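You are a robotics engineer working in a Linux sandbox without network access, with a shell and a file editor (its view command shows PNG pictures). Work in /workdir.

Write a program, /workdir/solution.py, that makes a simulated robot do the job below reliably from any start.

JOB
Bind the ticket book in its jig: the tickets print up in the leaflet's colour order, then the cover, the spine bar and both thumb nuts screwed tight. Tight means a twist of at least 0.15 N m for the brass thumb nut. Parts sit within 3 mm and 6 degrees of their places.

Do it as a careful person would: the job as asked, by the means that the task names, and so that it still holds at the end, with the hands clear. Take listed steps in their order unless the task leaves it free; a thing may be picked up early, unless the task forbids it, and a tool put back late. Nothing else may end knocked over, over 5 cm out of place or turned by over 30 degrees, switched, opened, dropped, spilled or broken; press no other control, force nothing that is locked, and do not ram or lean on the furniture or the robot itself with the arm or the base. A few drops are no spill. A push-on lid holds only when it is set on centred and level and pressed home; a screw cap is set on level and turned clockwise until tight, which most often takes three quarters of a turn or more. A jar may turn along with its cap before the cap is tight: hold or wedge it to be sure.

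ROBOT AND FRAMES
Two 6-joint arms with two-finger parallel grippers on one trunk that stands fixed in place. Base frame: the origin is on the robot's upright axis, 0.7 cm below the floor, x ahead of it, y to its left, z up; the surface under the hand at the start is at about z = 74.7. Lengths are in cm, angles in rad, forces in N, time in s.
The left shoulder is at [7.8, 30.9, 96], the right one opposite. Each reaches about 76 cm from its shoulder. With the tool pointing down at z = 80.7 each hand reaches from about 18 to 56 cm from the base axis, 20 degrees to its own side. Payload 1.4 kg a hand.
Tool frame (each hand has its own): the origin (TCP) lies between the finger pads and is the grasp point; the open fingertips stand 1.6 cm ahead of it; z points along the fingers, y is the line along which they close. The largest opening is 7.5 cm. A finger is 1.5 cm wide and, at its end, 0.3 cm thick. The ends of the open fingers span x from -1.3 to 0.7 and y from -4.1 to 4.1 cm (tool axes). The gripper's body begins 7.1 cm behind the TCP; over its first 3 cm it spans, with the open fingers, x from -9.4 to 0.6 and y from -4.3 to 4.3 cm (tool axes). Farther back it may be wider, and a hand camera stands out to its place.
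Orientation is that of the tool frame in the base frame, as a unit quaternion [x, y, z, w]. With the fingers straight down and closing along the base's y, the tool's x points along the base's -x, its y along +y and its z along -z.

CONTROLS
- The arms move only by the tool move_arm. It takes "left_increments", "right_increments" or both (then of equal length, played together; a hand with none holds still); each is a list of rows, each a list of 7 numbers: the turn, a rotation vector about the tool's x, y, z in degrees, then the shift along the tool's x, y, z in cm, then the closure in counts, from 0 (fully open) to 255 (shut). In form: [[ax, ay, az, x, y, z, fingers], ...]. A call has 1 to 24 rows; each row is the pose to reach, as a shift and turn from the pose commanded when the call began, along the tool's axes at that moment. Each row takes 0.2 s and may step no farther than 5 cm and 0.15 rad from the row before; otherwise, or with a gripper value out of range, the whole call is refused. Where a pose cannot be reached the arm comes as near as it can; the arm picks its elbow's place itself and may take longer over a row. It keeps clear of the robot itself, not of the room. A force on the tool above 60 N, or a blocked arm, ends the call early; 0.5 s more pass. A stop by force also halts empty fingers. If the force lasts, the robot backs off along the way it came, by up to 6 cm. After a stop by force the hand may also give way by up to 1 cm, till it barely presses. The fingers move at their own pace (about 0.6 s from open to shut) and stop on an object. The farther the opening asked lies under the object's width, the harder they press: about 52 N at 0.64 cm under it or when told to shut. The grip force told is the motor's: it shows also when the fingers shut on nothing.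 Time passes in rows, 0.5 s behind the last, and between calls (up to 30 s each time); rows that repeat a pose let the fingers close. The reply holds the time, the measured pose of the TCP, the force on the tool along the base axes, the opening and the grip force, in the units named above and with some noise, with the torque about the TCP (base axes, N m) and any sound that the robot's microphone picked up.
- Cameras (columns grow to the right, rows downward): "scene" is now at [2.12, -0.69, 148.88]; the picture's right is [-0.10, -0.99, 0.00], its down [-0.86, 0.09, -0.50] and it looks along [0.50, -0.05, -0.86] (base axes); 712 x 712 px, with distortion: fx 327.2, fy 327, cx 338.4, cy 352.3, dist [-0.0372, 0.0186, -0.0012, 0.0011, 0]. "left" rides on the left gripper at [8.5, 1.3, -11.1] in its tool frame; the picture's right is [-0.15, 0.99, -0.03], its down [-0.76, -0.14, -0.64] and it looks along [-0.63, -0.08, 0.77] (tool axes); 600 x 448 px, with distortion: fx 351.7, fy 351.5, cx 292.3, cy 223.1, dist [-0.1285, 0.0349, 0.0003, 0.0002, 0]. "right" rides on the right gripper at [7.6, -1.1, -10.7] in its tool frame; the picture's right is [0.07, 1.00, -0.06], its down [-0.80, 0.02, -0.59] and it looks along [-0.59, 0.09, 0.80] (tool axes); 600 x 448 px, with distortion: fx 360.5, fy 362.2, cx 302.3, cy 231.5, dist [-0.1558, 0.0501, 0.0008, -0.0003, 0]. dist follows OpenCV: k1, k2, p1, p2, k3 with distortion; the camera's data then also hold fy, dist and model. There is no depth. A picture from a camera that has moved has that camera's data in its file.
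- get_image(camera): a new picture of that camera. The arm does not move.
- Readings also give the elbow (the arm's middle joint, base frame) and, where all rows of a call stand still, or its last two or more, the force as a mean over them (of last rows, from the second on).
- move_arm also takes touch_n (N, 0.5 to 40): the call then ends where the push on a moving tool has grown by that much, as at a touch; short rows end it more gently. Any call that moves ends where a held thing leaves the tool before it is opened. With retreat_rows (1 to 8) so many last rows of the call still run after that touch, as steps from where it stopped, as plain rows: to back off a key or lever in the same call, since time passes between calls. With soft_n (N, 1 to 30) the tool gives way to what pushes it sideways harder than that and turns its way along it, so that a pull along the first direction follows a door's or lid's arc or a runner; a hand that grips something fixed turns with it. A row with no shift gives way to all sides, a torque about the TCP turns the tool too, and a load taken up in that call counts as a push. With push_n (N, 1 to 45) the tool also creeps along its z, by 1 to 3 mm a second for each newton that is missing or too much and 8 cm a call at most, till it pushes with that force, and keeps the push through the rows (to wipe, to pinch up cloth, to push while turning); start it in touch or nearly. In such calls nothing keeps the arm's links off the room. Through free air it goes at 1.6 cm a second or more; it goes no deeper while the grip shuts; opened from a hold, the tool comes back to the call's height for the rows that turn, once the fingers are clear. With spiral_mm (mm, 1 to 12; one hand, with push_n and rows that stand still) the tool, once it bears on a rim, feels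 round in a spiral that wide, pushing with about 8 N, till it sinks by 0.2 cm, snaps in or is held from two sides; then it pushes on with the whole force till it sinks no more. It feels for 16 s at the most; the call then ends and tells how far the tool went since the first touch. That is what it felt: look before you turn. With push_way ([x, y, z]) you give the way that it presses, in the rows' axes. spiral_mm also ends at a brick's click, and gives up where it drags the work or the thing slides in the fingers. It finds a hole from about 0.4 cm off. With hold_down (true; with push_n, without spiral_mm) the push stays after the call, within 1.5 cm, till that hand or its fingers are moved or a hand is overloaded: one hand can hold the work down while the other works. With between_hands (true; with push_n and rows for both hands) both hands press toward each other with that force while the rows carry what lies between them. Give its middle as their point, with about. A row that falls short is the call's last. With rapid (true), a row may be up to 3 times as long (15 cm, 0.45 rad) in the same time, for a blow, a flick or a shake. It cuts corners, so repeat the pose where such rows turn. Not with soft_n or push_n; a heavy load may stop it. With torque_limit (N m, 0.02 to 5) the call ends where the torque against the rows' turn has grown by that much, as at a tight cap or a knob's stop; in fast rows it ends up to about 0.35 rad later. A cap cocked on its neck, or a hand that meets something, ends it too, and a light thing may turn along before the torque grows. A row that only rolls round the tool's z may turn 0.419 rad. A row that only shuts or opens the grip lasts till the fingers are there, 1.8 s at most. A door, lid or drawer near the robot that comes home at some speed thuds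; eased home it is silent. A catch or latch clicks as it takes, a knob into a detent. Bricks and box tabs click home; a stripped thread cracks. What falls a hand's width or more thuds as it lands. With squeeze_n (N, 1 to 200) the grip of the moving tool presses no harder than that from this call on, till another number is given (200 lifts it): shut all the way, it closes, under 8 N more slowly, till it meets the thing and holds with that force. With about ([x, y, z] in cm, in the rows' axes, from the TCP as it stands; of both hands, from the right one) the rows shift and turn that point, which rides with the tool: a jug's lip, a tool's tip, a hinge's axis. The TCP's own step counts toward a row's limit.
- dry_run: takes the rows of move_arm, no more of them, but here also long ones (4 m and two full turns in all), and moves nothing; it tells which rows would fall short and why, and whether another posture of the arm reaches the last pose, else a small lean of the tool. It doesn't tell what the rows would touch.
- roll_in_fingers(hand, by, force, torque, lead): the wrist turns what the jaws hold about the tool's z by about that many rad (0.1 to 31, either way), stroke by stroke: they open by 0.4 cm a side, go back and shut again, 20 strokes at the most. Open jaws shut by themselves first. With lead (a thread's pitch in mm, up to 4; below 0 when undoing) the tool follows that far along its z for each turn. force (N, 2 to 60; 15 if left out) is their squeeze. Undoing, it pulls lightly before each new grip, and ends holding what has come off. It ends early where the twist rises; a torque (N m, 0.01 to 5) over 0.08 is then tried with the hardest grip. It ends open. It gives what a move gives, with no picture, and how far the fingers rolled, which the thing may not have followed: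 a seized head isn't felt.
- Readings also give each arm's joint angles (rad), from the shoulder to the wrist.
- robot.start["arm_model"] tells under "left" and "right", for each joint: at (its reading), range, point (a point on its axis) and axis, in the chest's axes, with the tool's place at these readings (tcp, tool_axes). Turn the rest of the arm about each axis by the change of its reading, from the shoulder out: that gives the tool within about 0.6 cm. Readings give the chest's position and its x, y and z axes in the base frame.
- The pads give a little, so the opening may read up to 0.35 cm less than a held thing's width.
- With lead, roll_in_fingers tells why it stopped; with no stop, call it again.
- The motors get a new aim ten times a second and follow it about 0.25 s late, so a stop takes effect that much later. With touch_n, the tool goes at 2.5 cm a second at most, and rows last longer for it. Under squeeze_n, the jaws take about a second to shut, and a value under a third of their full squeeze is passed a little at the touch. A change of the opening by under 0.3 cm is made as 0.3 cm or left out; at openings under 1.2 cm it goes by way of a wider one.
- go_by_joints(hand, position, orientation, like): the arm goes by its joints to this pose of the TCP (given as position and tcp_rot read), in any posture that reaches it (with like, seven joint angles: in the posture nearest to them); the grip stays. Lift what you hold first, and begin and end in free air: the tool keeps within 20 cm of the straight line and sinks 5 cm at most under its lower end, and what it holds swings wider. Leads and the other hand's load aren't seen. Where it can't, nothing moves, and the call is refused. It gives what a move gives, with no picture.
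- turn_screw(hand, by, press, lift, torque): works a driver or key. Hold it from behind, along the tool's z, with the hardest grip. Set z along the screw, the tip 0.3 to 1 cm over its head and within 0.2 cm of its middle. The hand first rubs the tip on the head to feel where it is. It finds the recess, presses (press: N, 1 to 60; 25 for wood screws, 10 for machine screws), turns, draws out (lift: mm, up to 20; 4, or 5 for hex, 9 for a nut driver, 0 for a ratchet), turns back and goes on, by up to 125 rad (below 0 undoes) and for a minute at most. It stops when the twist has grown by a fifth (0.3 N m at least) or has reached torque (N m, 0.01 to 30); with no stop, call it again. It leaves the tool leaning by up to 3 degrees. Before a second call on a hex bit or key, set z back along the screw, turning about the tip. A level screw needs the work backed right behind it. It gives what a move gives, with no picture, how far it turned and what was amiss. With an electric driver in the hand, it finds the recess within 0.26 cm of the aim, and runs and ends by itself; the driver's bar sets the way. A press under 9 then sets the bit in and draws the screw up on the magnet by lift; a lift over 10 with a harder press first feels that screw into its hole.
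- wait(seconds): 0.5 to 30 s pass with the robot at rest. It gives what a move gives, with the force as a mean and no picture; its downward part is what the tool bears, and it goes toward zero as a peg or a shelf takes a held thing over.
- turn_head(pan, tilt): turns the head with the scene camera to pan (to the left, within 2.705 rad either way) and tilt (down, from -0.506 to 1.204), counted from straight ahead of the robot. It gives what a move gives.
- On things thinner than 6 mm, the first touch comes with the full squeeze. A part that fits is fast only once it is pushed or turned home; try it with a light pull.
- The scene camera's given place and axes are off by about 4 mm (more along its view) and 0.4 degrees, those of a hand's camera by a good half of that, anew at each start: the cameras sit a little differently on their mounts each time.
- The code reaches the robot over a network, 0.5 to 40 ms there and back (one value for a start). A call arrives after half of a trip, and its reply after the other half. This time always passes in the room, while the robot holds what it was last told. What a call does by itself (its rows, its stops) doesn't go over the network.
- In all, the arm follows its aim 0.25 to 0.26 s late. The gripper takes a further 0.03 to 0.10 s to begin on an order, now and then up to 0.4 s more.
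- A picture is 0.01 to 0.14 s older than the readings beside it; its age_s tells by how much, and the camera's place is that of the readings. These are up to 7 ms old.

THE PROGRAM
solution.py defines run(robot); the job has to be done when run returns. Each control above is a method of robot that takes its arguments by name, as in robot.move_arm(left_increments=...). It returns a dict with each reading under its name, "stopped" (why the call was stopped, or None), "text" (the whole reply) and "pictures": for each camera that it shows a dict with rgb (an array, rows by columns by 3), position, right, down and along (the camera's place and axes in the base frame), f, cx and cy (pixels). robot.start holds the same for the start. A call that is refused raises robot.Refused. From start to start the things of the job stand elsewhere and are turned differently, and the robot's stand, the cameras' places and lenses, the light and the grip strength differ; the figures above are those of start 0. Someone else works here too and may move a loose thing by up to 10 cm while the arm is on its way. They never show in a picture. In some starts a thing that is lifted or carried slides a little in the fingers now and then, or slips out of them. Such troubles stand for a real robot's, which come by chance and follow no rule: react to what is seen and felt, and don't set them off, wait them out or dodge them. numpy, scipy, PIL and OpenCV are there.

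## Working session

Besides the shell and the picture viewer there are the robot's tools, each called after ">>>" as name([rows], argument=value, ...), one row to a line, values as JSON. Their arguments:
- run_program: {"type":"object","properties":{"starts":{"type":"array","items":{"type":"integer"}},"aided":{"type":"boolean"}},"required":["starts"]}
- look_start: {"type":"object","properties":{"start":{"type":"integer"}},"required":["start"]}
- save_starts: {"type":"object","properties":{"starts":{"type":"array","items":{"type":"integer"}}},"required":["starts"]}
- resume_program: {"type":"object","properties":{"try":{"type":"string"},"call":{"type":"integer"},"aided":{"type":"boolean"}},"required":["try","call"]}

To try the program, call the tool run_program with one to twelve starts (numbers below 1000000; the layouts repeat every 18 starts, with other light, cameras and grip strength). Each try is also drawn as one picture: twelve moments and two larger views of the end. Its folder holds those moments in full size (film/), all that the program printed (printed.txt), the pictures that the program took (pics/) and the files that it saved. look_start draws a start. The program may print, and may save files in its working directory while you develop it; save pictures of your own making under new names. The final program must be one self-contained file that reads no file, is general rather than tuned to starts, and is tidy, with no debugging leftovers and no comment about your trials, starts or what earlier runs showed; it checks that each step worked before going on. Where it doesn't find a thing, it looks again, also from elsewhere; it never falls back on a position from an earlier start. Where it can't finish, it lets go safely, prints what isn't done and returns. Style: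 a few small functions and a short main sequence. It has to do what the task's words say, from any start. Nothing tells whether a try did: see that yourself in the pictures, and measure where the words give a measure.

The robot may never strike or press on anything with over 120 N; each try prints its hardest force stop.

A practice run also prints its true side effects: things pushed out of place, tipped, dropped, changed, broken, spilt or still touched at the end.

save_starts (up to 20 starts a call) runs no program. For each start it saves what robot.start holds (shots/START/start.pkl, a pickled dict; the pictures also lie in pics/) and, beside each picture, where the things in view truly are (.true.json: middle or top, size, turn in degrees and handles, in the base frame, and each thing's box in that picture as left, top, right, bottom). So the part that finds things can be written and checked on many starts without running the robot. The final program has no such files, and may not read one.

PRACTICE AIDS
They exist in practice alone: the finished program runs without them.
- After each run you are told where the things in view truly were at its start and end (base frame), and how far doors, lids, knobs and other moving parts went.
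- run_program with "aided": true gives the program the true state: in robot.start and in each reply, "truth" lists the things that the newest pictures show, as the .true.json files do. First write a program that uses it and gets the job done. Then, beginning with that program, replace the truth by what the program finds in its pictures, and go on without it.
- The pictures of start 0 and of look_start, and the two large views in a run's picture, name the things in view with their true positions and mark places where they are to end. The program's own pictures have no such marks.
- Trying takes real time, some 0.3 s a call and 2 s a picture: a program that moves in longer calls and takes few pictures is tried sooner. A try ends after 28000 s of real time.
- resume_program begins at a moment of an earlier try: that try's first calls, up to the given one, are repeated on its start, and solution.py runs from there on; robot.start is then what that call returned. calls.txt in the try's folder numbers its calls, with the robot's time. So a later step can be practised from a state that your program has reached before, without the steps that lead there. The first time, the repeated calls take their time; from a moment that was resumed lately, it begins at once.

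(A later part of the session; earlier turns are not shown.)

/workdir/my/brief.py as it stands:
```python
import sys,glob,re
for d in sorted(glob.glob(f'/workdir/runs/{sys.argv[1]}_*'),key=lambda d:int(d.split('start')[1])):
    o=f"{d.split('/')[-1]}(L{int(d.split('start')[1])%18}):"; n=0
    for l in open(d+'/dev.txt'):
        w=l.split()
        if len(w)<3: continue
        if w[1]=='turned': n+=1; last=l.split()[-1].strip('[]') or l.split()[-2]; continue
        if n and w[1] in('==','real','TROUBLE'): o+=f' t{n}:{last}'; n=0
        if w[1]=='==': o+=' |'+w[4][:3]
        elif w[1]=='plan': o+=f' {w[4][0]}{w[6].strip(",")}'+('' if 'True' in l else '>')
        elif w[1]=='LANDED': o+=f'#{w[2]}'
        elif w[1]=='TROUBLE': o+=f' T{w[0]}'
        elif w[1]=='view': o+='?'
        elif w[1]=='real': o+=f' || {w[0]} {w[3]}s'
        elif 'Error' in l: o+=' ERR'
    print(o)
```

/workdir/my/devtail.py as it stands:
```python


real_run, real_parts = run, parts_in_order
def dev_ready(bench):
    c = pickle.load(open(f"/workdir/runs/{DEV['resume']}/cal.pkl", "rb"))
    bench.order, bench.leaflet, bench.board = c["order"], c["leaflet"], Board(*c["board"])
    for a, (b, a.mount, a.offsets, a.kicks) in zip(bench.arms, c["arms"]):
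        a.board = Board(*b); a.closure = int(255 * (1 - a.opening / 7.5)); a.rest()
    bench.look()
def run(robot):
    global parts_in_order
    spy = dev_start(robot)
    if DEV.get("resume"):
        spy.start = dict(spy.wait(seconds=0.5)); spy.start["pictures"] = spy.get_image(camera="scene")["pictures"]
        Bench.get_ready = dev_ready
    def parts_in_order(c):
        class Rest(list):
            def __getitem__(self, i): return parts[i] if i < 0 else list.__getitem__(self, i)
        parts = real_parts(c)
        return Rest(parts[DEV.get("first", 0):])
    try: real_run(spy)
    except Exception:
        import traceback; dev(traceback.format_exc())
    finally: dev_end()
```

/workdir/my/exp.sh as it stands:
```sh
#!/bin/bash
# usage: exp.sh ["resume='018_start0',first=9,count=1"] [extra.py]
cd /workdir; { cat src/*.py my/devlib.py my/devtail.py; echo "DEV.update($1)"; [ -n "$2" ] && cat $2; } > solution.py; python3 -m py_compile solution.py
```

>>> run_program(starts=[43,44,45,46,47,48,49,50,51,52,53,54])

```text
start 43: the program ran to its end; ended at 1468 s after 1103 calls; force stops 0; side effects: none; picture: runs/033_start43/film.png
truly, at the start (base frame, cm): red gift ticket middle [42.5, -3.6, 74.8], turned 126.0 degrees; orange gift ticket middle [43.7, -18.5, 74.8], turned 104.0 degrees; yellow gift ticket middle [41.2, 25.8, 74.8], turned -66.0 degrees; green gift ticket middle [54.4, -3.8, 74.8], turned 95.0 degrees; blue gift ticket middle [55.1, -17.6, 74.8], turned -91.0 degrees; purple gift ticket middle [40.7, 39.9, 74.8], turned 98.0 degrees; pink gift ticket middle [51.8, 40.8, 74.8], turned 108.0 degrees; ticket book cover middle [52.6, 27.2, 74.9], turned 111.0 degrees; spine bar middle [60.3, 22.0, 74.4], turned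 -86.0 degrees; brass thumb nut middle [33.3, -12.3, 74.5], turned -58.0 degrees; brass thumb nut middle [61.0, 9.1, 74.5], turned -82.0 degrees; grey project board middle [46.4, 11.3, 74.2], turned -87.0 degrees; ticket book back middle [51.1, 11.5, 76.3], turned -87.0 degrees; ticket book leaflet middle [77.7, 19.6, 86.3], turned -86.0 degrees
truly, at the end (base frame, cm): red gift ticket middle [51.0, 11.6, 75.1], turned -88.0 degrees; orange gift ticket middle [51.1, 11.5, 75.2], turned -88.0 degrees; yellow gift ticket middle [51.1, 11.6, 75.4], turned -88.0 degrees; green gift ticket middle [51.0, 11.5, 75.6], turned -88.0 degrees; blue gift ticket middle [51.1, 11.5, 75.8], turned -88.0 degrees; purple gift ticket middle [51.0, 11.6, 76.0], turned -88.0 degrees; pink gift ticket middle [51.0, 11.5, 76.2], turned -88.0 degrees; ticket book cover middle [51.1, 11.5, 76.4], turned -88.0 degrees; spine bar middle [52.9, 11.6, 76.9], turned -88.0 degrees; brass thumb nut middle [53.0, 8.2, 77.7], turned 101.0 degrees; brass thumb nut middle [52.7, 15.0, 77.7], turned -82.0 degrees; grey project board middle [46.4, 11.3, 74.2], turned -87.0 degrees

start 44: the program ran to its end; ended at 3054 s after 2131 calls; force stops 0; side effects: none; picture: runs/033_start44/film.png
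truly, at the start (base frame, cm): red gift ticket middle [48.3, 30.5, 74.8], turned -104.0 degrees; orange gift ticket middle [37.8, 14.7, 74.8], turned -110.0 degrees; yellow gift ticket middle [36.7, 29.6, 74.8], turned -73.0 degrees; green gift ticket middle [50.9, -14.6, 74.8], turned -72.0 degrees; blue gift ticket middle [39.8, -15.2, 74.8], turned -101.0 degrees; purple gift ticket middle [49.6, 16.2, 74.8], turned 99.0 degrees; pink gift ticket middle [40.3, -30.1, 74.8], turned 73.0 degrees; ticket book cover middle [51.4, -29.6, 74.9], turned -91.0 degrees; spine bar middle [26.3, 5.6, 74.1], turned -70.0 degrees; brass thumb nut middle [29.4, 21.9, 74.4], turned -158.0 degrees; brass thumb nut middle [56.5, -13.0, 74.4], turned 50.0 degrees; pack of backing boards middle [51.8, 72.5, 73.8], turned 42.0 degrees
truly, at the end (base frame, cm): red gift ticket middle [47.7, 0.3, 75.1], turned -87.0 degrees; orange gift ticket middle [47.7, 0.4, 75.2], turned -87.0 degrees; yellow gift ticket middle [47.7, 0.4, 75.4], turned -87.0 degrees; green gift ticket middle [47.7, 0.3, 75.6], turned -87.0 degrees; blue gift ticket middle [47.7, 0.3, 75.8], turned -87.0 degrees; purple gift ticket middle [47.7, 0.3, 76.0], turned -87.0 degrees; pink gift ticket middle [47.7, 0.3, 76.2], turned -87.0 degrees; ticket book cover middle [47.7, 0.3, 76.4], turned -87.0 degrees; spine bar middle [25.4, 5.3, 73.4], turned -73.0 degrees; brass thumb nut middle [29.4, 21.9, 74.4], turned -158.0 degrees; brass thumb nut middle [56.5, -13.0, 74.4], turned 50.0 degrees
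Trying again: the bar doesn't lie as it did.
Trying again: the bar is nowhere to be seen.
Trying again: the bar doesn't lie as it did.
Trying again: the bar is nowhere to be seen.
Trying again: the bar doesn't lie as it did.
Trying again: the bar doesn't lie as it did.
Trying again: the bar is nowhere to be seen.
Trying again: the bar doesn't lie as it did.
Trying again: the bar doesn't lie as it did.
Trying again: the bar is nowhere to be seen.
Stopped: the bar can't be fitted. Not done: bar, nut, nut.

start 45: the program ran to its end; ended at 1507 s after 1128 calls; force stops 0; side effects: none; picture: runs/033_start45/film.png
truly, at the start (base frame, cm): red gift ticket middle [46.9, -14.6, 76.2], turned -82.0 degrees; orange gift ticket middle [36.2, 16.0, 76.2], turned 110.0 degrees; yellow gift ticket middle [35.5, -28.6, 76.2], turned -83.0 degrees; green gift ticket middle [36.6, 30.0, 76.2], turned -125.0 degrees; blue gift ticket middle [48.4, 29.5, 76.2], turned 65.0 degrees; purple gift ticket middle [35.8, -14.4, 76.2], turned 101.0 degrees; pink gift ticket middle [47.1, -28.7, 76.2], turned -85.0 degrees; ticket book cover middle [48.4, 15.3, 76.2], turned 114.0 degrees; spine bar middle [35.0, 1.1, 75.7], turned 68.0 degrees; brass thumb nut middle [26.9, -1.8, 75.8], turned 122.0 degrees; brass thumb nut middle [24.8, 4.6, 75.2], turned 61.0 degrees; grey project board middle [40.7, 0.6, 75.5], turned -91.0 degrees; ticket book back middle [45.4, 0.5, 77.7], turned -91.0 degrees
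truly, at the end (base frame, cm): red gift ticket middle [45.4, 0.6, 76.4], turned -91.0 degrees; orange gift ticket middle [45.3, 0.6, 76.6], turned -91.0 degrees; yellow gift ticket middle [45.4, 0.5, 76.8], turned -91.0 degrees; green gift ticket middle [45.4, 0.5, 76.9], turned -91.0 degrees; blue gift ticket middle [45.4, 0.6, 77.1], turned -91.0 degrees; purple gift ticket middle [45.4, 0.5, 77.3], turned -91.0 degrees; pink gift ticket middle [45.3, 0.5, 77.5], turned -91.0 degrees; ticket book cover middle [45.4, 0.5, 77.7], turned -91.0 degrees; spine bar middle [47.1, 0.6, 78.2], turned 89.0 degrees; brass thumb nut middle [47.1, -2.9, 79.0], turned 67.0 degrees; brass thumb nut middle [47.2, 3.9, 79.0], turned -89.0 degrees

start 46: the program ran to its end; ended at 1297 s after 996 calls; force stops 0; side effects: none; picture: runs/033_start46/film.png
truly, at the start (base frame, cm): red gift ticket middle [43.5, 42.1, 76.5], turned 68.0 degrees; orange gift ticket middle [37.6, -2.5, 76.5], turned 118.0 degrees; yellow gift ticket middle [45.0, 28.5, 76.5], turned 112.0 degrees; green gift ticket middle [48.0, -0.9, 76.5], turned 94.0 degrees; blue gift ticket middle [39.2, -16.5, 76.5], turned 119.0 degrees; purple gift ticket middle [49.3, -14.8, 76.5], turned -105.0 degrees; pink gift ticket middle [32.4, 41.0, 76.5], turned 95.0 degrees; ticket book cover middle [34.7, 26.9, 76.5], turned 81.0 degrees; spine bar middle [32.3, 12.0, 76.0], turned 80.0 degrees; brass thumb nut middle [32.2, -8.8, 76.1], turned 170.0 degrees; brass thumb nut middle [36.1, 16.8, 76.1], turned -40.0 degrees; grey project board middle [40.0, 12.9, 75.9], turned -84.0 degrees; ticket book back middle [44.5, 13.4, 78.0], turned -84.0 degrees
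truly, at the end (base frame, cm): red gift ticket middle [44.5, 13.3, 76.7], turned -84.0 degrees; orange gift ticket middle [44.6, 13.3, 76.9], turned -84.0 degrees; yellow gift ticket middle [44.6, 13.3, 77.1], turned -84.0 degrees; green gift ticket middle [44.5, 13.3, 77.2], turned -84.0 degrees; blue gift ticket middle [44.5, 13.3, 77.4], turned -84.0 degrees; purple gift ticket middle [44.5, 13.3, 77.6], turned -84.0 degrees; ticket book cover middle [44.6, 13.3, 78.0], turned -84.0 degrees; spine bar middle [46.3, 13.6, 78.5], turned 97.0 degrees; brass thumb nut middle [46.6, 10.3, 79.3], turned 31.0 degrees; brass thumb nut middle [45.9, 16.9, 79.3], turned 172.0 degrees; grey project board middle [40.0, 12.9, 75.9], turned -84.0 degrees; ticket book back middle [44.5, 13.4, 77.9], turned -84.0 degrees

start 47: the program ran to its end; ended at 1782 s after 1295 calls; force stops 0; side effects: none; picture: runs/033_start47/film.png
truly, at the start (base frame, cm): red gift ticket middle [43.1, -40.1, 75.9], turned -116.0 degrees; orange gift ticket middle [44.5, -26.2, 75.9], turned 85.0 degrees; yellow gift ticket middle [55.5, -26.7, 75.9], turned 85.0 degrees; green gift ticket middle [48.0, 19.9, 75.9], turned -81.0 degrees; blue gift ticket middle [46.6, 5.9, 75.9], turned 79.0 degrees; purple gift ticket middle [59.5, 18.7, 75.9], turned 72.0 degrees; pink gift ticket middle [54.5, -41.4, 75.9], turned 113.0 degrees; ticket book cover middle [58.6, 4.7, 76.0], turned 87.0 degrees; spine bar middle [36.7, -23.6, 75.4], turned 84.0 degrees; brass thumb nut middle [50.4, -1.2, 75.5], turned -125.0 degrees; brass thumb nut middle [65.6, -6.2, 75.5], turned -76.0 degrees; grey project board middle [49.9, -10.5, 75.3], turned -95.0 degrees; ticket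 book back middle [54.8, -10.9, 77.5], turned -95.0 degrees
truly, at the end (base frame, cm): red gift ticket middle [54.8, -10.9, 76.2], turned -95.0 degrees; orange gift ticket middle [54.8, -10.9, 76.4], turned -95.0 degrees; yellow gift ticket middle [54.8, -10.9, 76.5], turned -95.0 degrees; green gift ticket middle [54.8, -10.9, 76.7], turned -95.0 degrees; blue gift ticket middle [54.8, -10.9, 76.9], turned -95.0 degrees; purple gift ticket middle [54.8, -10.9, 77.1], turned -95.0 degrees; pink gift ticket middle [54.8, -10.9, 77.3], turned -94.0 degrees; ticket book cover middle [54.8, -10.9, 77.5], turned -94.0 degrees; spine bar middle [56.6, -11.0, 78.0], turned -94.0 degrees; brass thumb nut middle [56.3, -14.6, 78.9], turned -2.0 degrees; brass thumb nut middle [56.9, -7.6, 78.9], turned 89.0 degrees
Trying again: the nut isn't on its post.
Trying again: the nut isn't on its post.
Trying again: the nut isn't on its post.

start 48: the program ran to its end; ended at 1240 s after 997 calls; force stops 0; side effects: none; picture: runs/033_start48/film.png
truly, at the start (base frame, cm): red gift ticket middle [37.2, -17.0, 76.0], turned -82.0 degrees; orange gift ticket middle [44.7, 41.9, 76.0], turned -89.0 degrees; yellow gift ticket middle [33.3, 41.1, 76.0], turned -92.0 degrees; green gift ticket middle [36.8, -3.1, 76.0], turned -51.0 degrees; blue gift ticket middle [48.8, -16.5, 76.0], turned -68.0 degrees; purple gift ticket middle [45.9, 27.3, 76.0], turned 102.0 degrees; pink gift ticket middle [34.4, 26.4, 76.0], turned 122.0 degrees; ticket book cover middle [48.4, -2.3, 76.1], turned 97.0 degrees; spine bar middle [33.0, 10.4, 75.6], turned -94.0 degrees; brass thumb nut middle [51.8, 24.1, 75.7], turned -54.0 degrees; brass thumb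 nut middle [26.3, 8.1, 75.7], turned 106.0 degrees; grey project board middle [39.9, 12.3, 75.4], turned -86.0 degrees; ticket book back middle [44.6, 12.6, 77.5], turned -86.0 degrees
truly, at the end (base frame, cm): red gift ticket middle [44.6, 12.5, 76.3], turned -86.0 degrees; orange gift ticket middle [44.6, 12.6, 76.4], turned -87.0 degrees; yellow gift ticket middle [44.6, 12.5, 76.6], turned -87.0 degrees; green gift ticket middle [44.7, 12.6, 76.8], turned -86.0 degrees; blue gift ticket middle [44.6, 12.5, 77.0], turned -87.0 degrees; purple gift ticket middle [44.6, 12.6, 77.2], turned -87.0 degrees; pink gift ticket middle [44.6, 12.5, 77.4], turned -87.0 degrees; ticket book cover middle [44.6, 12.5, 77.6], turned -86.0 degrees; spine bar middle [46.4, 12.7, 78.1], turned -86.0 degrees; brass thumb nut middle [46.6, 9.3, 78.9], turned -42.0 degrees; brass thumb nut middle [46.2, 16.0, 78.9], turned 127.0 degrees; grey project board middle [39.9, 12.3, 75.4], turned -86.0 degrees; ticket book back middle [44.6, 12.6, 77.5], turned -87.0 degrees

start 49: the program ran to its end; ended at 1634 s after 1277 calls; force stops 0; side effects: none; picture: runs/033_start49/film.png
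truly, at the start (base frame, cm): red gift ticket middle [54.7, 24.3, 75.3], turned -109.0 degrees; orange gift ticket middle [35.7, -34.8, 75.3], turned 81.0 degrees; yellow gift ticket middle [49.5, -21.7, 75.3], turned 85.0 degrees; green gift ticket middle [47.5, -37.0, 75.3], turned -82.0 degrees; blue gift ticket middle [43.3, 25.9, 75.3], turned -94.0 degrees; purple gift ticket middle [53.5, 9.6, 75.3], turned 96.0 degrees; pink gift ticket middle [37.8, -20.5, 75.3], turned 105.0 degrees; ticket book cover middle [41.3, 10.9, 75.4], turned -97.0 degrees; spine bar middle [61.1, 4.9, 74.8], turned -87.0 degrees; brass thumb nut middle [31.3, 8.0, 74.9], turned -162.0 degrees; brass thumb nut middle [35.8, -12.8, 74.9], turned -134.0 degrees; grey project board middle [44.0, -5.4, 74.7], turned -97.0 degrees; ticket book back middle [48.9, -6.0, 76.9], turned -97.0 degrees
truly, at the end (base frame, cm): red gift ticket middle [48.9, -6.0, 75.6], turned -98.0 degrees; orange gift ticket middle [48.8, -6.0, 75.8], turned -98.0 degrees; yellow gift ticket middle [48.8, -6.0, 76.0], turned -98.0 degrees; green gift ticket middle [48.9, -6.0, 76.2], turned -98.0 degrees; blue gift ticket middle [48.9, -6.0, 76.4], turned -98.0 degrees; purple gift ticket middle [48.8, -6.0, 76.6], turned -98.0 degrees; pink gift ticket middle [48.9, -6.0, 76.7], turned -98.0 degrees; ticket book cover middle [48.9, -6.0, 77.0], turned -98.0 degrees; spine bar middle [50.8, -6.2, 77.5], turned 82.0 degrees; brass thumb nut middle [50.3, -9.8, 78.4], turned 106.0 degrees; brass thumb nut middle [51.2, -2.7, 78.4], turned -113.0 degrees
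Trying again: stopped in row 10 (right hand): the held thing left the tool; the commanded pose is now the measured one.
Trying again: the nut isn't on its post.

start 50: the program ran to its end; ended at 1319 s after 978 calls; force stops 0; side effects: none; picture: runs/033_start50/film.png
truly, at the start (base frame, cm): red gift ticket middle [49.8, -4.8, 76.0], turned 99.0 degrees; orange gift ticket middle [38.3, -5.5, 76.0], turned -71.0 degrees; yellow gift ticket middle [39.7, -20.1, 76.0], turned -91.0 degrees; green gift ticket middle [45.7, 39.4, 76.0], turned -83.0 degrees; blue gift ticket middle [35.9, 24.1, 76.0], turned -114.0 degrees; purple gift ticket middle [50.8, -19.4, 76.0], turned -82.0 degrees; pink gift ticket middle [35.2, 38.7, 76.0], turned -68.0 degrees; ticket book cover middle [46.9, 25.5, 76.0], turned -75.0 degrees; spine bar middle [57.0, -7.9, 75.5], turned 100.0 degrees; brass thumb nut middle [35.0, 2.6, 75.6], turned 135.0 degrees; brass thumb nut middle [39.8, 39.2, 75.6], turned 180.0 degrees; grey project board middle [41.5, 9.5, 75.4], turned -86.0 degrees; ticket book back middle [46.2, 9.8, 77.5], turned -86.0 degrees; ticket book leaflet middle [71.3, 22.2, 87.5], turned -97.0 degrees
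truly, at the end (base frame, cm): red gift ticket middle [46.2, 9.8, 76.2], turned -86.0 degrees; orange gift ticket middle [46.2, 9.8, 76.4], turned -86.0 degrees; yellow gift ticket middle [46.1, 9.8, 76.6], turned -86.0 degrees; green gift ticket middle [46.2, 9.8, 76.8], turned -85.0 degrees; blue gift ticket middle [46.2, 9.8, 77.0], turned -86.0 degrees; purple gift ticket middle [46.1, 9.8, 77.1], turned -86.0 degrees; pink gift ticket middle [46.2, 9.8, 77.3], turned -86.0 degrees; ticket book cover middle [46.2, 9.8, 77.5], turned -86.0 degrees; spine bar middle [47.9, 10.0, 78.0], turned -86.0 degrees; brass thumb nut middle [47.7, 13.3, 78.9], turned 112.0 degrees; brass thumb nut middle [48.2, 6.6, 78.9], turned -13.0 degrees; grey project board middle [41.5, 9.5, 75.4], turned -86.0 degrees

start 51: the program ran to its end; ended at 1266 s after 990 calls; force stops 0; side effects: none; picture: runs/033_start51/film.png
truly, at the start (base frame, cm): red gift ticket middle [42.7, 34.6, 75.6], turned -82.0 degrees; orange gift ticket middle [38.4, -23.2, 75.6], turned 87.0 degrees; yellow gift ticket middle [41.3, 20.4, 75.6], turned -82.0 degrees; green gift ticket middle [50.0, -10.0, 75.6], turned 93.0 degrees; blue gift ticket middle [53.3, 33.9, 75.6], turned 107.0 degrees; purple gift ticket middle [52.7, 19.5, 75.6], turned 90.0 degrees; pink gift ticket middle [48.9, -24.3, 75.6], turned 86.0 degrees; ticket book cover middle [39.6, -8.8, 75.7], turned -97.0 degrees; spine bar middle [55.5, -16.3, 75.2], turned 85.0 degrees; brass thumb nut middle [42.2, 4.3, 75.3], turned -128.0 degrees; brass thumb nut middle [31.4, 2.9, 75.3], turned -73.0 degrees; grey project board middle [44.6, 5.5, 75.0], turned -95.0 degrees; ticket book back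 middle [49.2, 5.2, 77.1], turned -95.0 degrees
truly, at the end (base frame, cm): red gift ticket middle [49.2, 5.2, 75.9], turned -95.0 degrees; orange gift ticket middle [49.3, 5.2, 76.0], turned -95.0 degrees; yellow gift ticket middle [49.3, 5.2, 76.2], turned -95.0 degrees; green gift ticket middle [49.3, 5.1, 76.4], turned -95.0 degrees; blue gift ticket middle [49.3, 5.1, 76.6], turned -95.0 degrees; purple gift ticket middle [49.3, 5.2, 76.8], turned -95.0 degrees; pink gift ticket middle [49.3, 5.1, 77.0], turned -94.0 degrees; ticket book cover middle [49.3, 5.2, 77.2], turned -94.0 degrees; spine bar middle [51.0, 5.0, 77.7], turned 86.0 degrees; brass thumb nut middle [51.3, 8.4, 78.5], turned -170.0 degrees; brass thumb nut middle [50.7, 1.7, 78.5], turned -126.0 degrees; grey project board middle [44.6, 5.5, 75.0], turned -95.0 degrees

start 52: the program ran to its end; ended at 1569 s after 1143 calls; force stops 0; side effects: none; picture: runs/033_start52/film.png
truly, at the start (base frame, cm): red gift ticket middle [40.8, -37.3, 74.9], turned -108.0 degrees; orange gift ticket middle [41.8, 6.5, 74.9], turned -79.0 degrees; yellow gift ticket middle [51.7, -23.8, 74.9], turned 91.0 degrees; green gift ticket middle [52.1, 6.5, 74.9], turned -73.0 degrees; blue gift ticket middle [52.9, 20.3, 74.9], turned -104.0 degrees; purple gift ticket middle [41.1, 20.4, 74.9], turned 106.0 degrees; pink gift ticket middle [40.8, -23.4, 74.9], turned -100.0 degrees; ticket book cover middle [51.4, -37.0, 75.0], turned -106.0 degrees; spine bar middle [40.4, -13.1, 74.5], turned -174.0 degrees; brass thumb nut middle [41.3, -9.4, 74.6], turned -86.0 degrees; brass thumb nut middle [58.5, -1.1, 74.6], turned -174.0 degrees
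truly, at the end (base frame, cm): red gift ticket middle [49.9, -8.5, 75.2], turned -92.0 degrees; orange gift ticket middle [49.9, -8.5, 75.3], turned -92.0 degrees; yellow gift ticket middle [49.9, -8.4, 75.5], turned -92.0 degrees; green gift ticket middle [49.9, -8.4, 75.7], turned -92.0 degrees; blue gift ticket middle [49.9, -8.5, 75.9], turned -92.0 degrees; purple gift ticket middle [49.9, -8.4, 76.1], turned -92.0 degrees; pink gift ticket middle [49.9, -8.4, 76.3], turned -91.0 degrees; ticket book cover middle [49.9, -8.4, 76.5], turned -92.0 degrees; spine bar middle [51.6, -8.4, 77.0], turned 89.0 degrees; brass thumb nut middle [51.7, -5.1, 77.8], turned 23.0 degrees; brass thumb nut middle [51.6, -11.8, 77.8], turned 49.0 degrees
Trying again: the blue doesn't lie as it did.
Trying again: the blue doesn't lie as it did.
Trying again: stopped in row 12 (right hand): the held thing left the tool; the commanded pose is now the measured one.
Trying again: stopped in row 12 (right hand): the held thing left the tool; the commanded pose is now the measured one.
Trying again: the nut doesn't lie as it did.

start 53: the program ran to its end; ended at 1439 s after 1108 calls; force stops 0; side effects: none; picture: runs/033_start53/film.png
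truly, at the start (base frame, cm): red gift ticket middle [37.7, -7.2, 75.7], turned -103.0 degrees; orange gift ticket middle [36.5, -21.8, 75.7], turned 95.0 degrees; yellow gift ticket middle [40.1, 24.0, 75.7], turned 89.0 degrees; green gift ticket middle [49.6, -8.4, 75.7], turned 85.0 degrees; blue gift ticket middle [52.2, 23.4, 75.7], turned 99.0 degrees; purple gift ticket middle [48.6, -23.4, 75.7], turned -98.0 degrees; pink gift ticket middle [53.3, 38.3, 75.7], turned 65.0 degrees; ticket book cover middle [41.5, 39.1, 75.8], turned -89.0 degrees; spine bar middle [28.4, 8.3, 75.3], turned -103.0 degrees; brass thumb nut middle [54.0, 15.1, 75.3], turned 17.0 degrees; brass thumb nut middle [28.7, -22.2, 75.3], turned 159.0 degrees; grey project board middle [43.7, 8.0, 75.1], turned -94.0 degrees; ticket book back middle [48.6, 7.6, 77.3], turned -94.0 degrees
truly, at the end (base frame, cm): red gift ticket middle [48.6, 7.7, 76.0], turned -94.0 degrees; orange gift ticket middle [36.5, -21.8, 75.7], turned 95.0 degrees; yellow gift ticket middle [40.1, 24.0, 75.7], turned 89.0 degrees; green gift ticket middle [49.6, -8.4, 75.7], turned 85.0 degrees; blue gift ticket middle [52.2, 23.4, 75.7], turned 99.0 degrees; purple gift ticket middle [48.6, -23.4, 75.7], turned -98.0 degrees; pink gift ticket middle [53.3, 38.3, 75.7], turned 65.0 degrees; ticket book cover middle [41.5, 39.1, 75.8], turned -89.0 degrees; spine bar middle [28.4, 8.3, 75.3], turned -103.0 degrees; brass thumb nut middle [54.0, 15.1, 75.3], turned 17.0 degrees; brass thumb nut middle [28.7, -22.2, 75.3], turned 159.0 degrees
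Trying again: the orange doesn't lie as it did.
Trying again: the orange is nowhere to be seen.
Trying again: the orange is nowhere to be seen.
Trying again: the orange doesn't lie as it did.
Trying again: the orange is nowhere to be seen.
Trying again: the orange is nowhere to be seen.
Trying again: the orange is nowhere to be seen.
Trying again: the orange doesn't lie as it did.
Trying again: the orange is nowhere to be seen.
Trying again: the orange is nowhere to be seen.
Stopped: the orange can't be fitted. Not done: orange, yellow, green, blue, purple, pink, cover, bar, nut, nut.

start 54: the program ran to its end; ended at 1140 s after 847 calls; force stops 0; side effects: none; picture: runs/033_start54/film.png
truly, at the start (base frame, cm): red gift ticket middle [34.9, -36.6, 76.4], turned 72.0 degrees; orange gift ticket middle [44.8, 21.0, 76.4], turned 87.0 degrees; yellow gift ticket middle [44.7, 7.4, 76.4], turned 78.0 degrees; green gift ticket middle [46.4, -22.2, 76.4], turned -84.0 degrees; blue gift ticket middle [33.7, 20.9, 76.4], turned -103.0 degrees; purple gift ticket middle [34.5, 7.6, 76.4], turned -100.0 degrees; pink gift ticket middle [34.6, -21.9, 76.4], turned -86.0 degrees; ticket book cover middle [46.4, -36.2, 76.4], turned -114.0 degrees; spine bar middle [31.4, -4.8, 76.0], turned 36.0 degrees; brass thumb nut middle [27.6, -29.9, 76.1], turned 155.0 degrees; brass thumb nut middle [25.7, 14.0, 76.1], turned 69.0 degrees; grey project board middle [38.6, -7.5, 75.8], turned -89.0 degrees; ticket book back middle [43.2, -7.4, 77.9], turned -89.0 degrees; ticket book leaflet middle [67.4, -7.3, 87.9], turned -90.0 degrees
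truly, at the end (base frame, cm): red gift ticket middle [43.2, -7.4, 76.6], turned -90.0 degrees; orange gift ticket middle [43.2, -7.4, 76.8], turned -90.0 degrees; yellow gift ticket middle [43.2, -7.3, 77.0], turned -90.0 degrees; green gift ticket middle [43.2, -7.4, 77.2], turned -90.0 degrees; blue gift ticket middle [43.2, -7.4, 77.4], turned -90.0 degrees; purple gift ticket middle [43.2, -7.4, 77.6], turned -89.0 degrees; pink gift ticket middle [43.2, -7.4, 77.7], turned -89.0 degrees; ticket book cover middle [43.2, -7.3, 77.9], turned -89.0 degrees; spine bar middle [45.0, -7.3, 78.4], turned 91.0 degrees; brass thumb nut middle [44.9, -4.0, 79.2], turned 84.0 degrees; brass thumb nut middle [45.0, -10.7, 79.2], turned 30.0 degrees; grey project board middle [38.6, -7.5, 75.8], turned -89.0 degrees; ticket book back middle [43.2, -7.4, 77.9], turned -89.0 degrees
Trying again: the nut doesn't lie as it did.
```

```bash
cd /workdir; ls runs/033_start53/pics/*.png | sed 's#.*/##' | head -50 | tr '\n' ' '; echo; ls runs/033_start44/pics/*.png | wc -l; ls runs/033_start44/pics/*scene.png | sed 's#.*/##' | tr '\n' ' '; sed -n 1,50p src/55_find.py; sed -n 70,100p src/55_find.py
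```

```text
000_left.png 000_right.png 000_scene.png 006_scene.png 010_left.png 015_left.png 019_left.png 024_left.png 029_left.png 036_right.png 041_right.png 045_right.png 050_right.png 055_right.png 058_scene.png 061_right.png 069_left.png 071_left.png 084_left.png 087_left.png 093_left.png 096_left.png 097_left.png 099_left.png 1001_left.png 1004_left.png 1007_left.png 1010_left.png 1013_left.png 1016_left.png 1019_left.png 1024_right.png 1027_right.png 102_left.png 1030_right.png 1033_right.png 1037_right.png 1040_right.png 1043_right.png 1046_right.png 1049_right.png 104_left.png 1052_right.png 1055_scene.png 1058_right.png 1061_right.png 1064_right.png 1067_right.png 1070_right.png 1073_right.png 
582
000_scene.png 006_scene.png 064_scene.png 1182_scene.png 125_scene.png 1415_scene.png 1500_scene.png 1726_scene.png 179_scene.png 1979_scene.png 231_scene.png 278_scene.png 333_scene.png 418_scene.png 474_scene.png 518_scene.png 631_scene.png 865_scene.png 963_scene.png 

def brassiness(view):
    relative = blur(view.log, 0.7) - view.board_colour
    return (relative @ np.float32([0.55, 0.2, -0.75])).astype(np.float32)


def likeness(view, part):
    """How like the part each pixel is in colour."""
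    if part.kind == "nut":
        return np.clip(brassiness(view), 0, 1.2)
    colours = describe_colour(blur(view.shade, 0.8) - view.board_colour)
    dark = ramp(-colours[..., 2], -0.45, -0.1) if part.kind == "bar" else 1
    return (dark * ramp(-colour_gap(colours, COLOURS[part.name]), -1.9, -0.6)).astype(np.float32)


def sightings(view, part, heights, least, step=0.25):
    """Rough poses of a part in a picture, by its colour and outline; the likeliest comes first."""
    like, found = likeness(view, part), []
    span = np.arange(-round((part.length / 2 + 1.5) / step), round((part.length / 2 + 1.5) / step) + 1) * step
    patch = np.stack(np.meshgrid(span, span, [0], indexing="ij"), -1)[:, :, 0]
    for height in heights:
        values, points, seen = view.from_above(like, (0, 0), BOARD / 2 + 9, step, height)
        layers = np.dstack([values * seen, seen]).astype(np.float32)
        for yaw in range(0, 1 if part.kind == "nut" else 180, 10):
            local = patch @ turn("z", yaw)
            outside = part.distance(local)
            label = (part.kind == "cover") & np.all(abs(local) < [0.7, 3.8, 1], -1)
            inner, outer = (cv2.filter2D(layers, -1, zone / zone.sum(), borderType=cv2.BORDER_CONSTANT)
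                            for zone in ((outside < -0.1) & ~label, (abs(outside - 0.7) < 0.35) | label))
            score = inner[..., 0] / np.maximum(inner[..., 1], 0.6) - outer[..., 0] / np.maximum(outer[..., 1], 0.1)
            for _ in range(6):
                best = np.unravel_index(score.argmax(), score.shape)
                found.append((score[best], frame(turn("z", yaw), points[best])))
                cv2.circle(score, (int(best[1]), int(best[0])), int(2.5 / step), -1, -1)
    kept = []
    for score, pose in sorted(found, key=lambda item: -item[0]):
        apart = all(np.linalg.norm(pose[:2, 3] - other[:2, 3]) > 0.3 * part.length + 1 for other in kept)
        if score > least and apart and not (part.kind == "nut" and near_a_post(view, pose[:3, 3])):
            kept.append(pose)
    return kept


def near_a_post(view, point):
    """Whether the line of sight to a point passes the top of a post, where brass is no loose nut."""
    eye = view.pose[:3, 3]
    return np.linalg.norm(np.cross(POSTS - eye, unit(point - eye)), axis=1).min() < 1.0


def looks_right(view, part, pose):

def recognise(view, part, guess, least=0.95):
    """The pose of a card or the bar near a rough guess, or None; lying flat on something, if it may be."""
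    def fit(start, freedom, reaches, bonus):
        pose, agreement = fit_part(view, part, start, freedom, reaches)
        sunk = pose[2, 3] < floor_under(pose[:3, 3]) + part.thick - 0.8
        return support(agreement) + 0.5 * support(agreement[part.on_hole]) + bonus - sunk, pose

    levels = [floor_under(guess[:3, 3])] + [RAIL_TOP] * part.is_card + [part.level] * in_jig(guess[:3, 3])
    places = [view.on_level(view.project(guess[:3, 3]), level + part.thick)[0] for level in levels]
    fits = [fit(frame(turn("z", yaw_of(guess) + half), place), FLAT, (16, 10, 6, 3, 2), 0.1)
            for place in places for half in (0, 180)[:1 + part.is_card]]
    fits += [fit(start, [1, 1, 1, 0.2, 0.2 if part.is_card else 0.003, 0.2], reaches, 0)
             for start in (max(fits, key=first)[1], guess, guess @ frame(turn("z", 180)))
             for reaches in ((8, 4, 2), (26, 18, 12, 7, 4, 2))]
    score, pose = max(fits, key=first)
    view.fits = np.array([f[0] for f in fits]), pose  # DEV
    return pose if score > least and looks_right(view, part, pose) else None


def nut_outline(view, centres, axes):
    """For nuts with these middles and axes: pixels round each outline, and the way out there."""
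    sight = unit(centres[0] - view.pose[:3, 3])
    across = unit(np.cross(sight, view.pose[:3, 1]))
    outward = circle(24) @ [across, np.cross(sight, across), sight]
    along = (axes @ outward.T)[..., None]
    points = (centres[:, None] + 0.77 * unit(outward - along * axes[:, None])
              + 0.4 * np.tanh(12 * along) * axes[:, None] + 0.1 * outward)
    return view.project(points), view.project(centres[0] + outward) - view.project(centres[0])
```

```bash
cd /workdir; my/exp.sh "most=2"; python3 - <<'E'
import cv2,glob,numpy as np
def pics(r): return sorted(glob.glob(f'/workdir/runs/{r}/pics/*.png'),key=lambda f:int(f.split('/')[-1].split('_')[0]))
a=[f for f in pics('033_start44') if 518<int(f.split('/')[-1].split('_')[0])][:3]
b=[f for f in pics('033_start53') if int(f.split('/')[-1].split('_')[0])>110 and 'right' in f][:3]
print(a,b)
cv2.imwrite('/workdir/my/m.png',np.vstack([np.hstack([cv2.resize(cv2.imread(f),(450,336)) for f in x]) for x in (a,b)]))
E
```

```text
['/workdir/runs/033_start44/pics/522_right.png', '/workdir/runs/033_start44/pics/528_left.png', '/workdir/runs/033_start44/pics/533_right.png'] ['/workdir/runs/033_start53/pics/117_right.png', '/workdir/runs/033_start53/pics/121_right.png', '/workdir/runs/033_start53/pics/124_right.png']
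```

View /workdir/my/m.png

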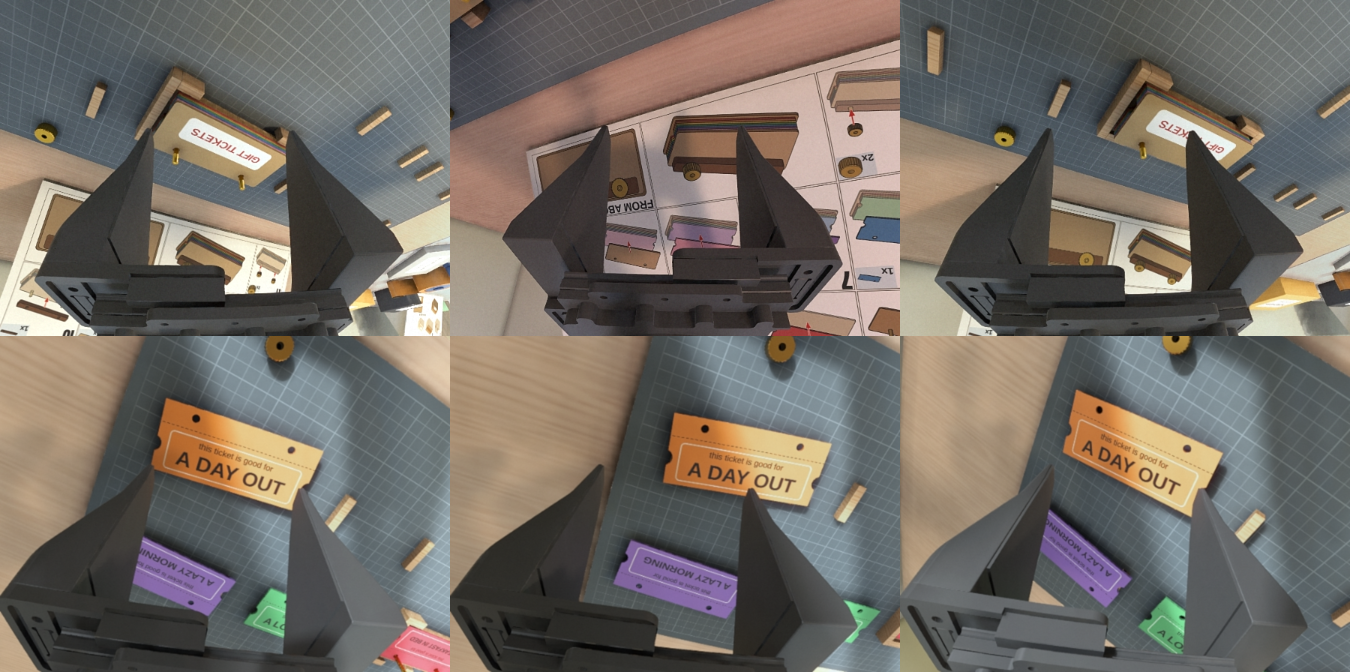

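>>> run_program(starts=[44,53,47,49], aided=true)

```text
start 44: the program ran to its end; ended at 1187 s after 903 calls; force stops 0; side effects: none; picture: runs/034_start44/film.png
truly, at the start (base frame, cm): red gift ticket middle [48.3, 30.5, 74.8], turned -104.0 degrees; orange gift ticket middle [37.8, 14.7, 74.8], turned -110.0 degrees; yellow gift ticket middle [36.7, 29.6, 74.8], turned -73.0 degrees; green gift ticket middle [50.9, -14.6, 74.8], turned -72.0 degrees; blue gift ticket middle [39.8, -15.2, 74.8], turned -101.0 degrees; purple gift ticket middle [49.6, 16.2, 74.8], turned 99.0 degrees; pink gift ticket middle [40.3, -30.1, 74.8], turned 73.0 degrees; ticket book cover middle [51.4, -29.6, 74.9], turned -91.0 degrees; spine bar middle [26.3, 5.6, 74.1], turned -70.0 degrees; brass thumb nut middle [29.4, 21.9, 74.4], turned -158.0 degrees; brass thumb nut middle [56.5, -13.0, 74.4], turned 50.0 degrees; pack of backing boards middle [51.8, 72.5, 73.8], turned 42.0 degrees
truly, at the end (base frame, cm): red gift ticket middle [47.8, 0.3, 75.1], turned -87.0 degrees; yellow gift ticket middle [47.7, 0.3, 75.4], turned -87.0 degrees; green gift ticket middle [47.7, 0.3, 75.6], turned -87.0 degrees; blue gift ticket middle [47.7, 0.3, 75.8], turned -87.0 degrees; purple gift ticket middle [47.7, 0.3, 76.0], turned -87.0 degrees; pink gift ticket middle [47.8, 0.3, 76.2], turned -87.0 degrees; ticket book cover middle [47.7, 0.3, 76.4], turned -87.0 degrees; spine bar middle [26.3, 5.6, 74.0], turned -70.0 degrees; brass thumb nut middle [29.4, 21.9, 74.4], turned -158.0 degrees; brass thumb nut middle [56.5, -13.0, 74.4], turned 50.0 degrees; ticket book back middle [47.7, 0.3, 76.4], turned -87.0 degrees; grey project board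 middle [43.0, 0.1, 74.2], turned -87.0 degrees; ticket book leaflet middle [74.2, 9.5, 86.3], turned -86.0 degrees
Trying again: the bar is nowhere to be seen.
Trying again: the bar is nowhere to be seen.

start 53: the program ran to its end; ended at 409 s after 334 calls; force stops 0; side effects: none; picture: runs/034_start53/film.png
truly, at the start (base frame, cm): red gift ticket middle [37.7, -7.2, 75.7], turned -103.0 degrees; orange gift ticket middle [36.5, -21.8, 75.7], turned 95.0 degrees; yellow gift ticket middle [40.1, 24.0, 75.7], turned 89.0 degrees; green gift ticket middle [49.6, -8.4, 75.7], turned 85.0 degrees; blue gift ticket middle [52.2, 23.4, 75.7], turned 99.0 degrees; purple gift ticket middle [48.6, -23.4, 75.7], turned -98.0 degrees; pink gift ticket middle [53.3, 38.3, 75.7], turned 65.0 degrees; ticket book cover middle [41.5, 39.1, 75.8], turned -89.0 degrees; spine bar middle [28.4, 8.3, 75.3], turned -103.0 degrees; brass thumb nut middle [54.0, 15.1, 75.3], turned 17.0 degrees; brass thumb nut middle [28.7, -22.2, 75.3], turned 159.0 degrees; grey project board middle [43.7, 8.0, 75.1], turned -94.0 degrees; ticket book back middle [48.6, 7.6, 77.3], turned -94.0 degrees
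truly, at the end (base frame, cm): red gift ticket middle [48.5, 7.7, 76.0], turned -94.0 degrees; orange gift ticket middle [36.5, -21.8, 75.7], turned 95.0 degrees; yellow gift ticket middle [40.1, 24.0, 75.7], turned 89.0 degrees; green gift ticket middle [49.6, -8.4, 75.7], turned 85.0 degrees; blue gift ticket middle [52.2, 23.4, 75.7], turned 99.0 degrees; purple gift ticket middle [48.6, -23.4, 75.7], turned -98.0 degrees; pink gift ticket middle [53.3, 38.3, 75.7], turned 65.0 degrees; ticket book cover middle [41.5, 39.1, 75.8], turned -89.0 degrees; spine bar middle [28.4, 8.3, 75.3], turned -103.0 degrees; brass thumb nut middle [54.0, 15.1, 75.3], turned 17.0 degrees; brass thumb nut middle [28.7, -22.2, 75.3], turned 159.0 degrees; ticket book back middle [48.6, 7.6, 77.3], turned -94.0 degrees; grey project board middle [43.7, 8.0, 75.1], turned -94.0 degrees; ticket book leaflet middle [75.2, 5.4, 87.1], turned -98.0 degrees
Trying again: the orange is nowhere to be seen.
Trying again: the orange is nowhere to be seen.

start 47: the program ran to its end; ended at 942 s after 754 calls; force stops 0; side effects: tbook nut0 is still touched; picture: runs/034_start47/film.png
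truly, at the start (base frame, cm): red gift ticket middle [43.1, -40.1, 75.9], turned -116.0 degrees; orange gift ticket middle [44.5, -26.2, 75.9], turned 85.0 degrees; yellow gift ticket middle [55.5, -26.7, 75.9], turned 85.0 degrees; green gift ticket middle [48.0, 19.9, 75.9], turned -81.0 degrees; blue gift ticket middle [46.6, 5.9, 75.9], turned 79.0 degrees; purple gift ticket middle [59.5, 18.7, 75.9], turned 72.0 degrees; pink gift ticket middle [54.5, -41.4, 75.9], turned 113.0 degrees; ticket book cover middle [58.6, 4.7, 76.0], turned 87.0 degrees; spine bar middle [36.7, -23.6, 75.4], turned 84.0 degrees; brass thumb nut middle [50.4, -1.2, 75.5], turned -125.0 degrees; brass thumb nut middle [65.6, -6.2, 75.5], turned -76.0 degrees; grey project board middle [49.9, -10.5, 75.3], turned -95.0 degrees; ticket book back middle [54.8, -10.9, 77.5], turned -95.0 degrees
truly, at the end (base frame, cm): red gift ticket middle [54.7, -11.0, 76.2], turned -95.0 degrees; orange gift ticket middle [54.7, -11.0, 76.4], turned -94.0 degrees; yellow gift ticket middle [54.8, -11.0, 76.5], turned -95.0 degrees; green gift ticket middle [54.7, -11.0, 76.7], turned -95.0 degrees; blue gift ticket middle [54.8, -11.0, 76.9], turned -95.0 degrees; purple gift ticket middle [54.7, -11.0, 77.1], turned -95.0 degrees; pink gift ticket middle [54.8, -11.0, 77.3], turned -95.0 degrees; ticket book cover middle [54.7, -11.0, 77.5], turned -94.0 degrees; spine bar middle [56.5, -11.1, 78.1], turned -95.0 degrees; brass thumb nut middle [56.3, -14.6, 79.3], turned 103.0 degrees; brass thumb nut middle [65.6, -6.2, 75.5], turned -76.0 degrees; ticket book back middle [54.7, -10.9, 77.5], turned -95.0 degrees; grey project board middle [49.9, -10.5, 75.3], turned -95.0 degrees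; ticket book leaflet middle [79.6, -21.7, 87.3], turned -92.0 degrees
Trying again: the purple doesn't lie as it did.
Trying again: the nut isn't on its post.

start 49: the program ran to its end; ended at 1211 s after 990 calls; force stops 0; side effects: none; picture: runs/034_start49/film.png
truly, at the start (base frame, cm): red gift ticket middle [54.7, 24.3, 75.3], turned -109.0 degrees; orange gift ticket middle [35.7, -34.8, 75.3], turned 81.0 degrees; yellow gift ticket middle [49.5, -21.7, 75.3], turned 85.0 degrees; green gift ticket middle [47.5, -37.0, 75.3], turned -82.0 degrees; blue gift ticket middle [43.3, 25.9, 75.3], turned -94.0 degrees; purple gift ticket middle [53.5, 9.6, 75.3], turned 96.0 degrees; pink gift ticket middle [37.8, -20.5, 75.3], turned 105.0 degrees; ticket book cover middle [41.3, 10.9, 75.4], turned -97.0 degrees; spine bar middle [61.1, 4.9, 74.8], turned -87.0 degrees; brass thumb nut middle [31.3, 8.0, 74.9], turned -162.0 degrees; brass thumb nut middle [35.8, -12.8, 74.9], turned -134.0 degrees; grey project board middle [44.0, -5.4, 74.7], turned -97.0 degrees; ticket book back middle [48.9, -6.0, 76.9], turned -97.0 degrees
truly, at the end (base frame, cm): orange gift ticket middle [48.8, -6.1, 75.8], turned -97.0 degrees; yellow gift ticket middle [48.8, -6.1, 76.0], turned -97.0 degrees; green gift ticket middle [48.9, -6.1, 76.2], turned -97.0 degrees; blue gift ticket middle [48.9, -6.0, 76.4], turned -97.0 degrees; purple gift ticket middle [48.9, -6.1, 76.6], turned -96.0 degrees; ticket book cover middle [48.9, -6.0, 77.0], turned -96.0 degrees; spine bar middle [50.7, -6.2, 77.5], turned 83.0 degrees; brass thumb nut middle [50.3, -9.8, 78.4], turned -26.0 degrees; brass thumb nut middle [37.7, -11.0, 74.9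], turned -152.0 degrees; grey project board middle [44.0, -5.4, 74.7], turned -97.0 degrees; ticket book back middle [48.9, -6.0, 76.9], turned -97.0 degrees; ticket book leaflet middle [76.1, -12.1, 86.7], turned -95.0 degrees
Trying again: stopped in row 16 (right hand): the held thing left the tool; the commanded pose is now the measured one.
Trying again: stopped in row 6 (right hand): the held thing left the tool; the commanded pose is now the measured one.
```

```bash
cd /workdir; python3 my/brief.py 034; grep -A14 "STEP 1 " runs/034_start53/dev.txt | cut -c1-260;  grep -A14 "STEP 8 " runs/034_start44/dev.txt | cut -c1-260
```

```text
034_start44(L8): |red l-12#0 |ora l-12#0 |yel l-12#0 |gre r15#0 |blu r-12#0 |pur l5> l-12#0 |pin r15#0 |cov r25#0 |bar T[682]? T[903] ERR ERR || [903] 1179s
034_start47(L11): |red r5#0 |ora r5#0 |yel r5#0 |gre l-19> r5#0 |blu l5> r15#0 |pur l15> r5 T[389] r5#0 |pin r-12#0 |cov l-38> r5#0 |bar r5#0 |nut r-12#0 t6:0.06 T[754] ERR ERR || [754] 1603s
034_start49(L13): |red l-25#0 |ora r-5#0 |yel r-5#0 |gre r-5#0 |blu l25#0 |pur l-12> r-5 T[391] r-5> r-5#0 |pin r-5#0 |cov r-19#0 |bar l29> r-5#0 |nut r5#0 t22:0.37 |nut r15 T[990] ERR ERR || [990] 2123s
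034_start53(L17): |red l-5#0 |ora T[215] T[334] ERR ERR || [334] 402s
[100] == STEP 1 orange t 109.3 64.8 real 121
[106]   sighted orange (-4.75 -31.00 0.70 yaw 10.0 tilt 0.0)
[106]   measured orange [0.86 0.93 0.98 0.9  1.03 0.98 1.   1.   0.78 0.8 ] (-5.04 -30.81 1.11 yaw 9.3 tilt 1.9) 0
[109]   sighted orange (-3.75 -36.25 2.10 yaw 20.0 tilt 0.0)
[109]   measured orange [0.34 0.22 0.54 0.39 0.47 0.41 0.48 0.38 0.3  0.03] (-4.08 -36.41 1.00 yaw 9.2 tilt 0.0) 0
[112]   sighted orange (-4.75 -31.00 0.70 yaw 10.0 tilt 0.0)
[112]   measured orange [0.75 0.87 0.94 0.97 0.78 0.8  0.45 0.96 0.77 0.79] (-5.01 -30.80 1.00 yaw -170.9 tilt 0.0) 0
[112]   sighted orange (-8.25 -34.00 2.10 yaw 100.0 tilt 0.0)
[112]   measured orange [0.33 0.73 0.25 0.8  0.66 0.78 0.34 0.08 0.41 0.64] (-7.70 -34.60 1.00 yaw -80.8 tilt 0.0) 0
[118]   sighted orange (-4.75 -31.00 0.70 yaw 10.0 tilt 0.0)
[118]   measured orange [0.45 0.91 0.53 0.87 0.69 0.82 0.46 0.86 0.82 0.86] (-4.99 -30.60 0.20 yaw -171.3 tilt 0.0) 0
[118]   sighted orange (-7.25 -35.00 0.70 yaw 110.0 tilt 0.0)
[118]   measured orange [0.32 0.51 0.32 0.38 0.33 0.41 0.19 0.11 0.28 0.48] (-7.74 -34.77 0.20 yaw -80.8 tilt 0.0) 0
[124]   sighted orange (-5.00 -30.75 0.70 yaw 10.0 tilt 0.0)
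[124]   measured orange [0.52 0.93 0.95 0.89 0.88 0.91 0.88 0.91 0.92 0.9 ] (-5.00 -30.80 1.00 yaw 9.3 tilt 0.0) 0
[448] == STEP 8 bar t 397.2 503.8 real 644
[458]   sighted bar (4.75 -6.50 0.70 yaw 90.0 tilt 0.0)
[458]   measured bar [ 0.63  0.37  0.7   0.82  0.8  -0.21  0.8  -0.21] (5.01 -6.29 0.04 yaw 93.1 tilt 6.1) 0
[465]   sighted bar (18.50 8.00 3.55 yaw -0.0 tilt 0.0)
[465]   measured bar [0.56 0.48 0.48 0.68 0.66 0.68 0.63] (18.57 7.67 3.37 yaw 0.1 tilt 0.8) 0
[475]   sighted bar (18.25 20.50 3.55 yaw -0.0 tilt 0.0)
[475]   measured bar [ 0.6   0.45 -0.56  0.58  0.63  0.58  0.63] (19.04 18.55 2.64 yaw 41.7 tilt 35.4) 0
[478]   sighted bar (17.75 18.25 3.55 yaw -0.0 tilt 0.0)
[478]   measured bar [ 0.69 -0.15  0.44  0.33  0.44  0.33  0.44] (21.94 16.33 -0.20 yaw 1.1 tilt 0.0) 0
[486]   sighted bar (-11.50 -40.50 0.70 yaw 90.0 tilt 0.0)
[486]   measured bar [ 0.62 -0.49  0.42 -0.52  0.29 -0.52  0.29] (-11.51 -40.37 -0.20 yaw 86.9 tilt 0.0) 0
[489]   sighted bar (-17.00 -26.25 3.55 yaw -0.0 tilt 0.0)
[489]   measured bar [0.65 0.55 0.5  0.43 0.48 0.43 0.48] (-16.64 -26.40 -0.20 yaw 0.2 tilt 0.0) 0
[499]   sighted bar (18.25 19.00 3.55 yaw -0.0 tilt 0.0)
[499]   measured bar [0.73 0.58 0.41 0.73 0.53 0.73 0.51] (21.86 19.68 -0.20 yaw 0.9 tilt 0.0) 0
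```

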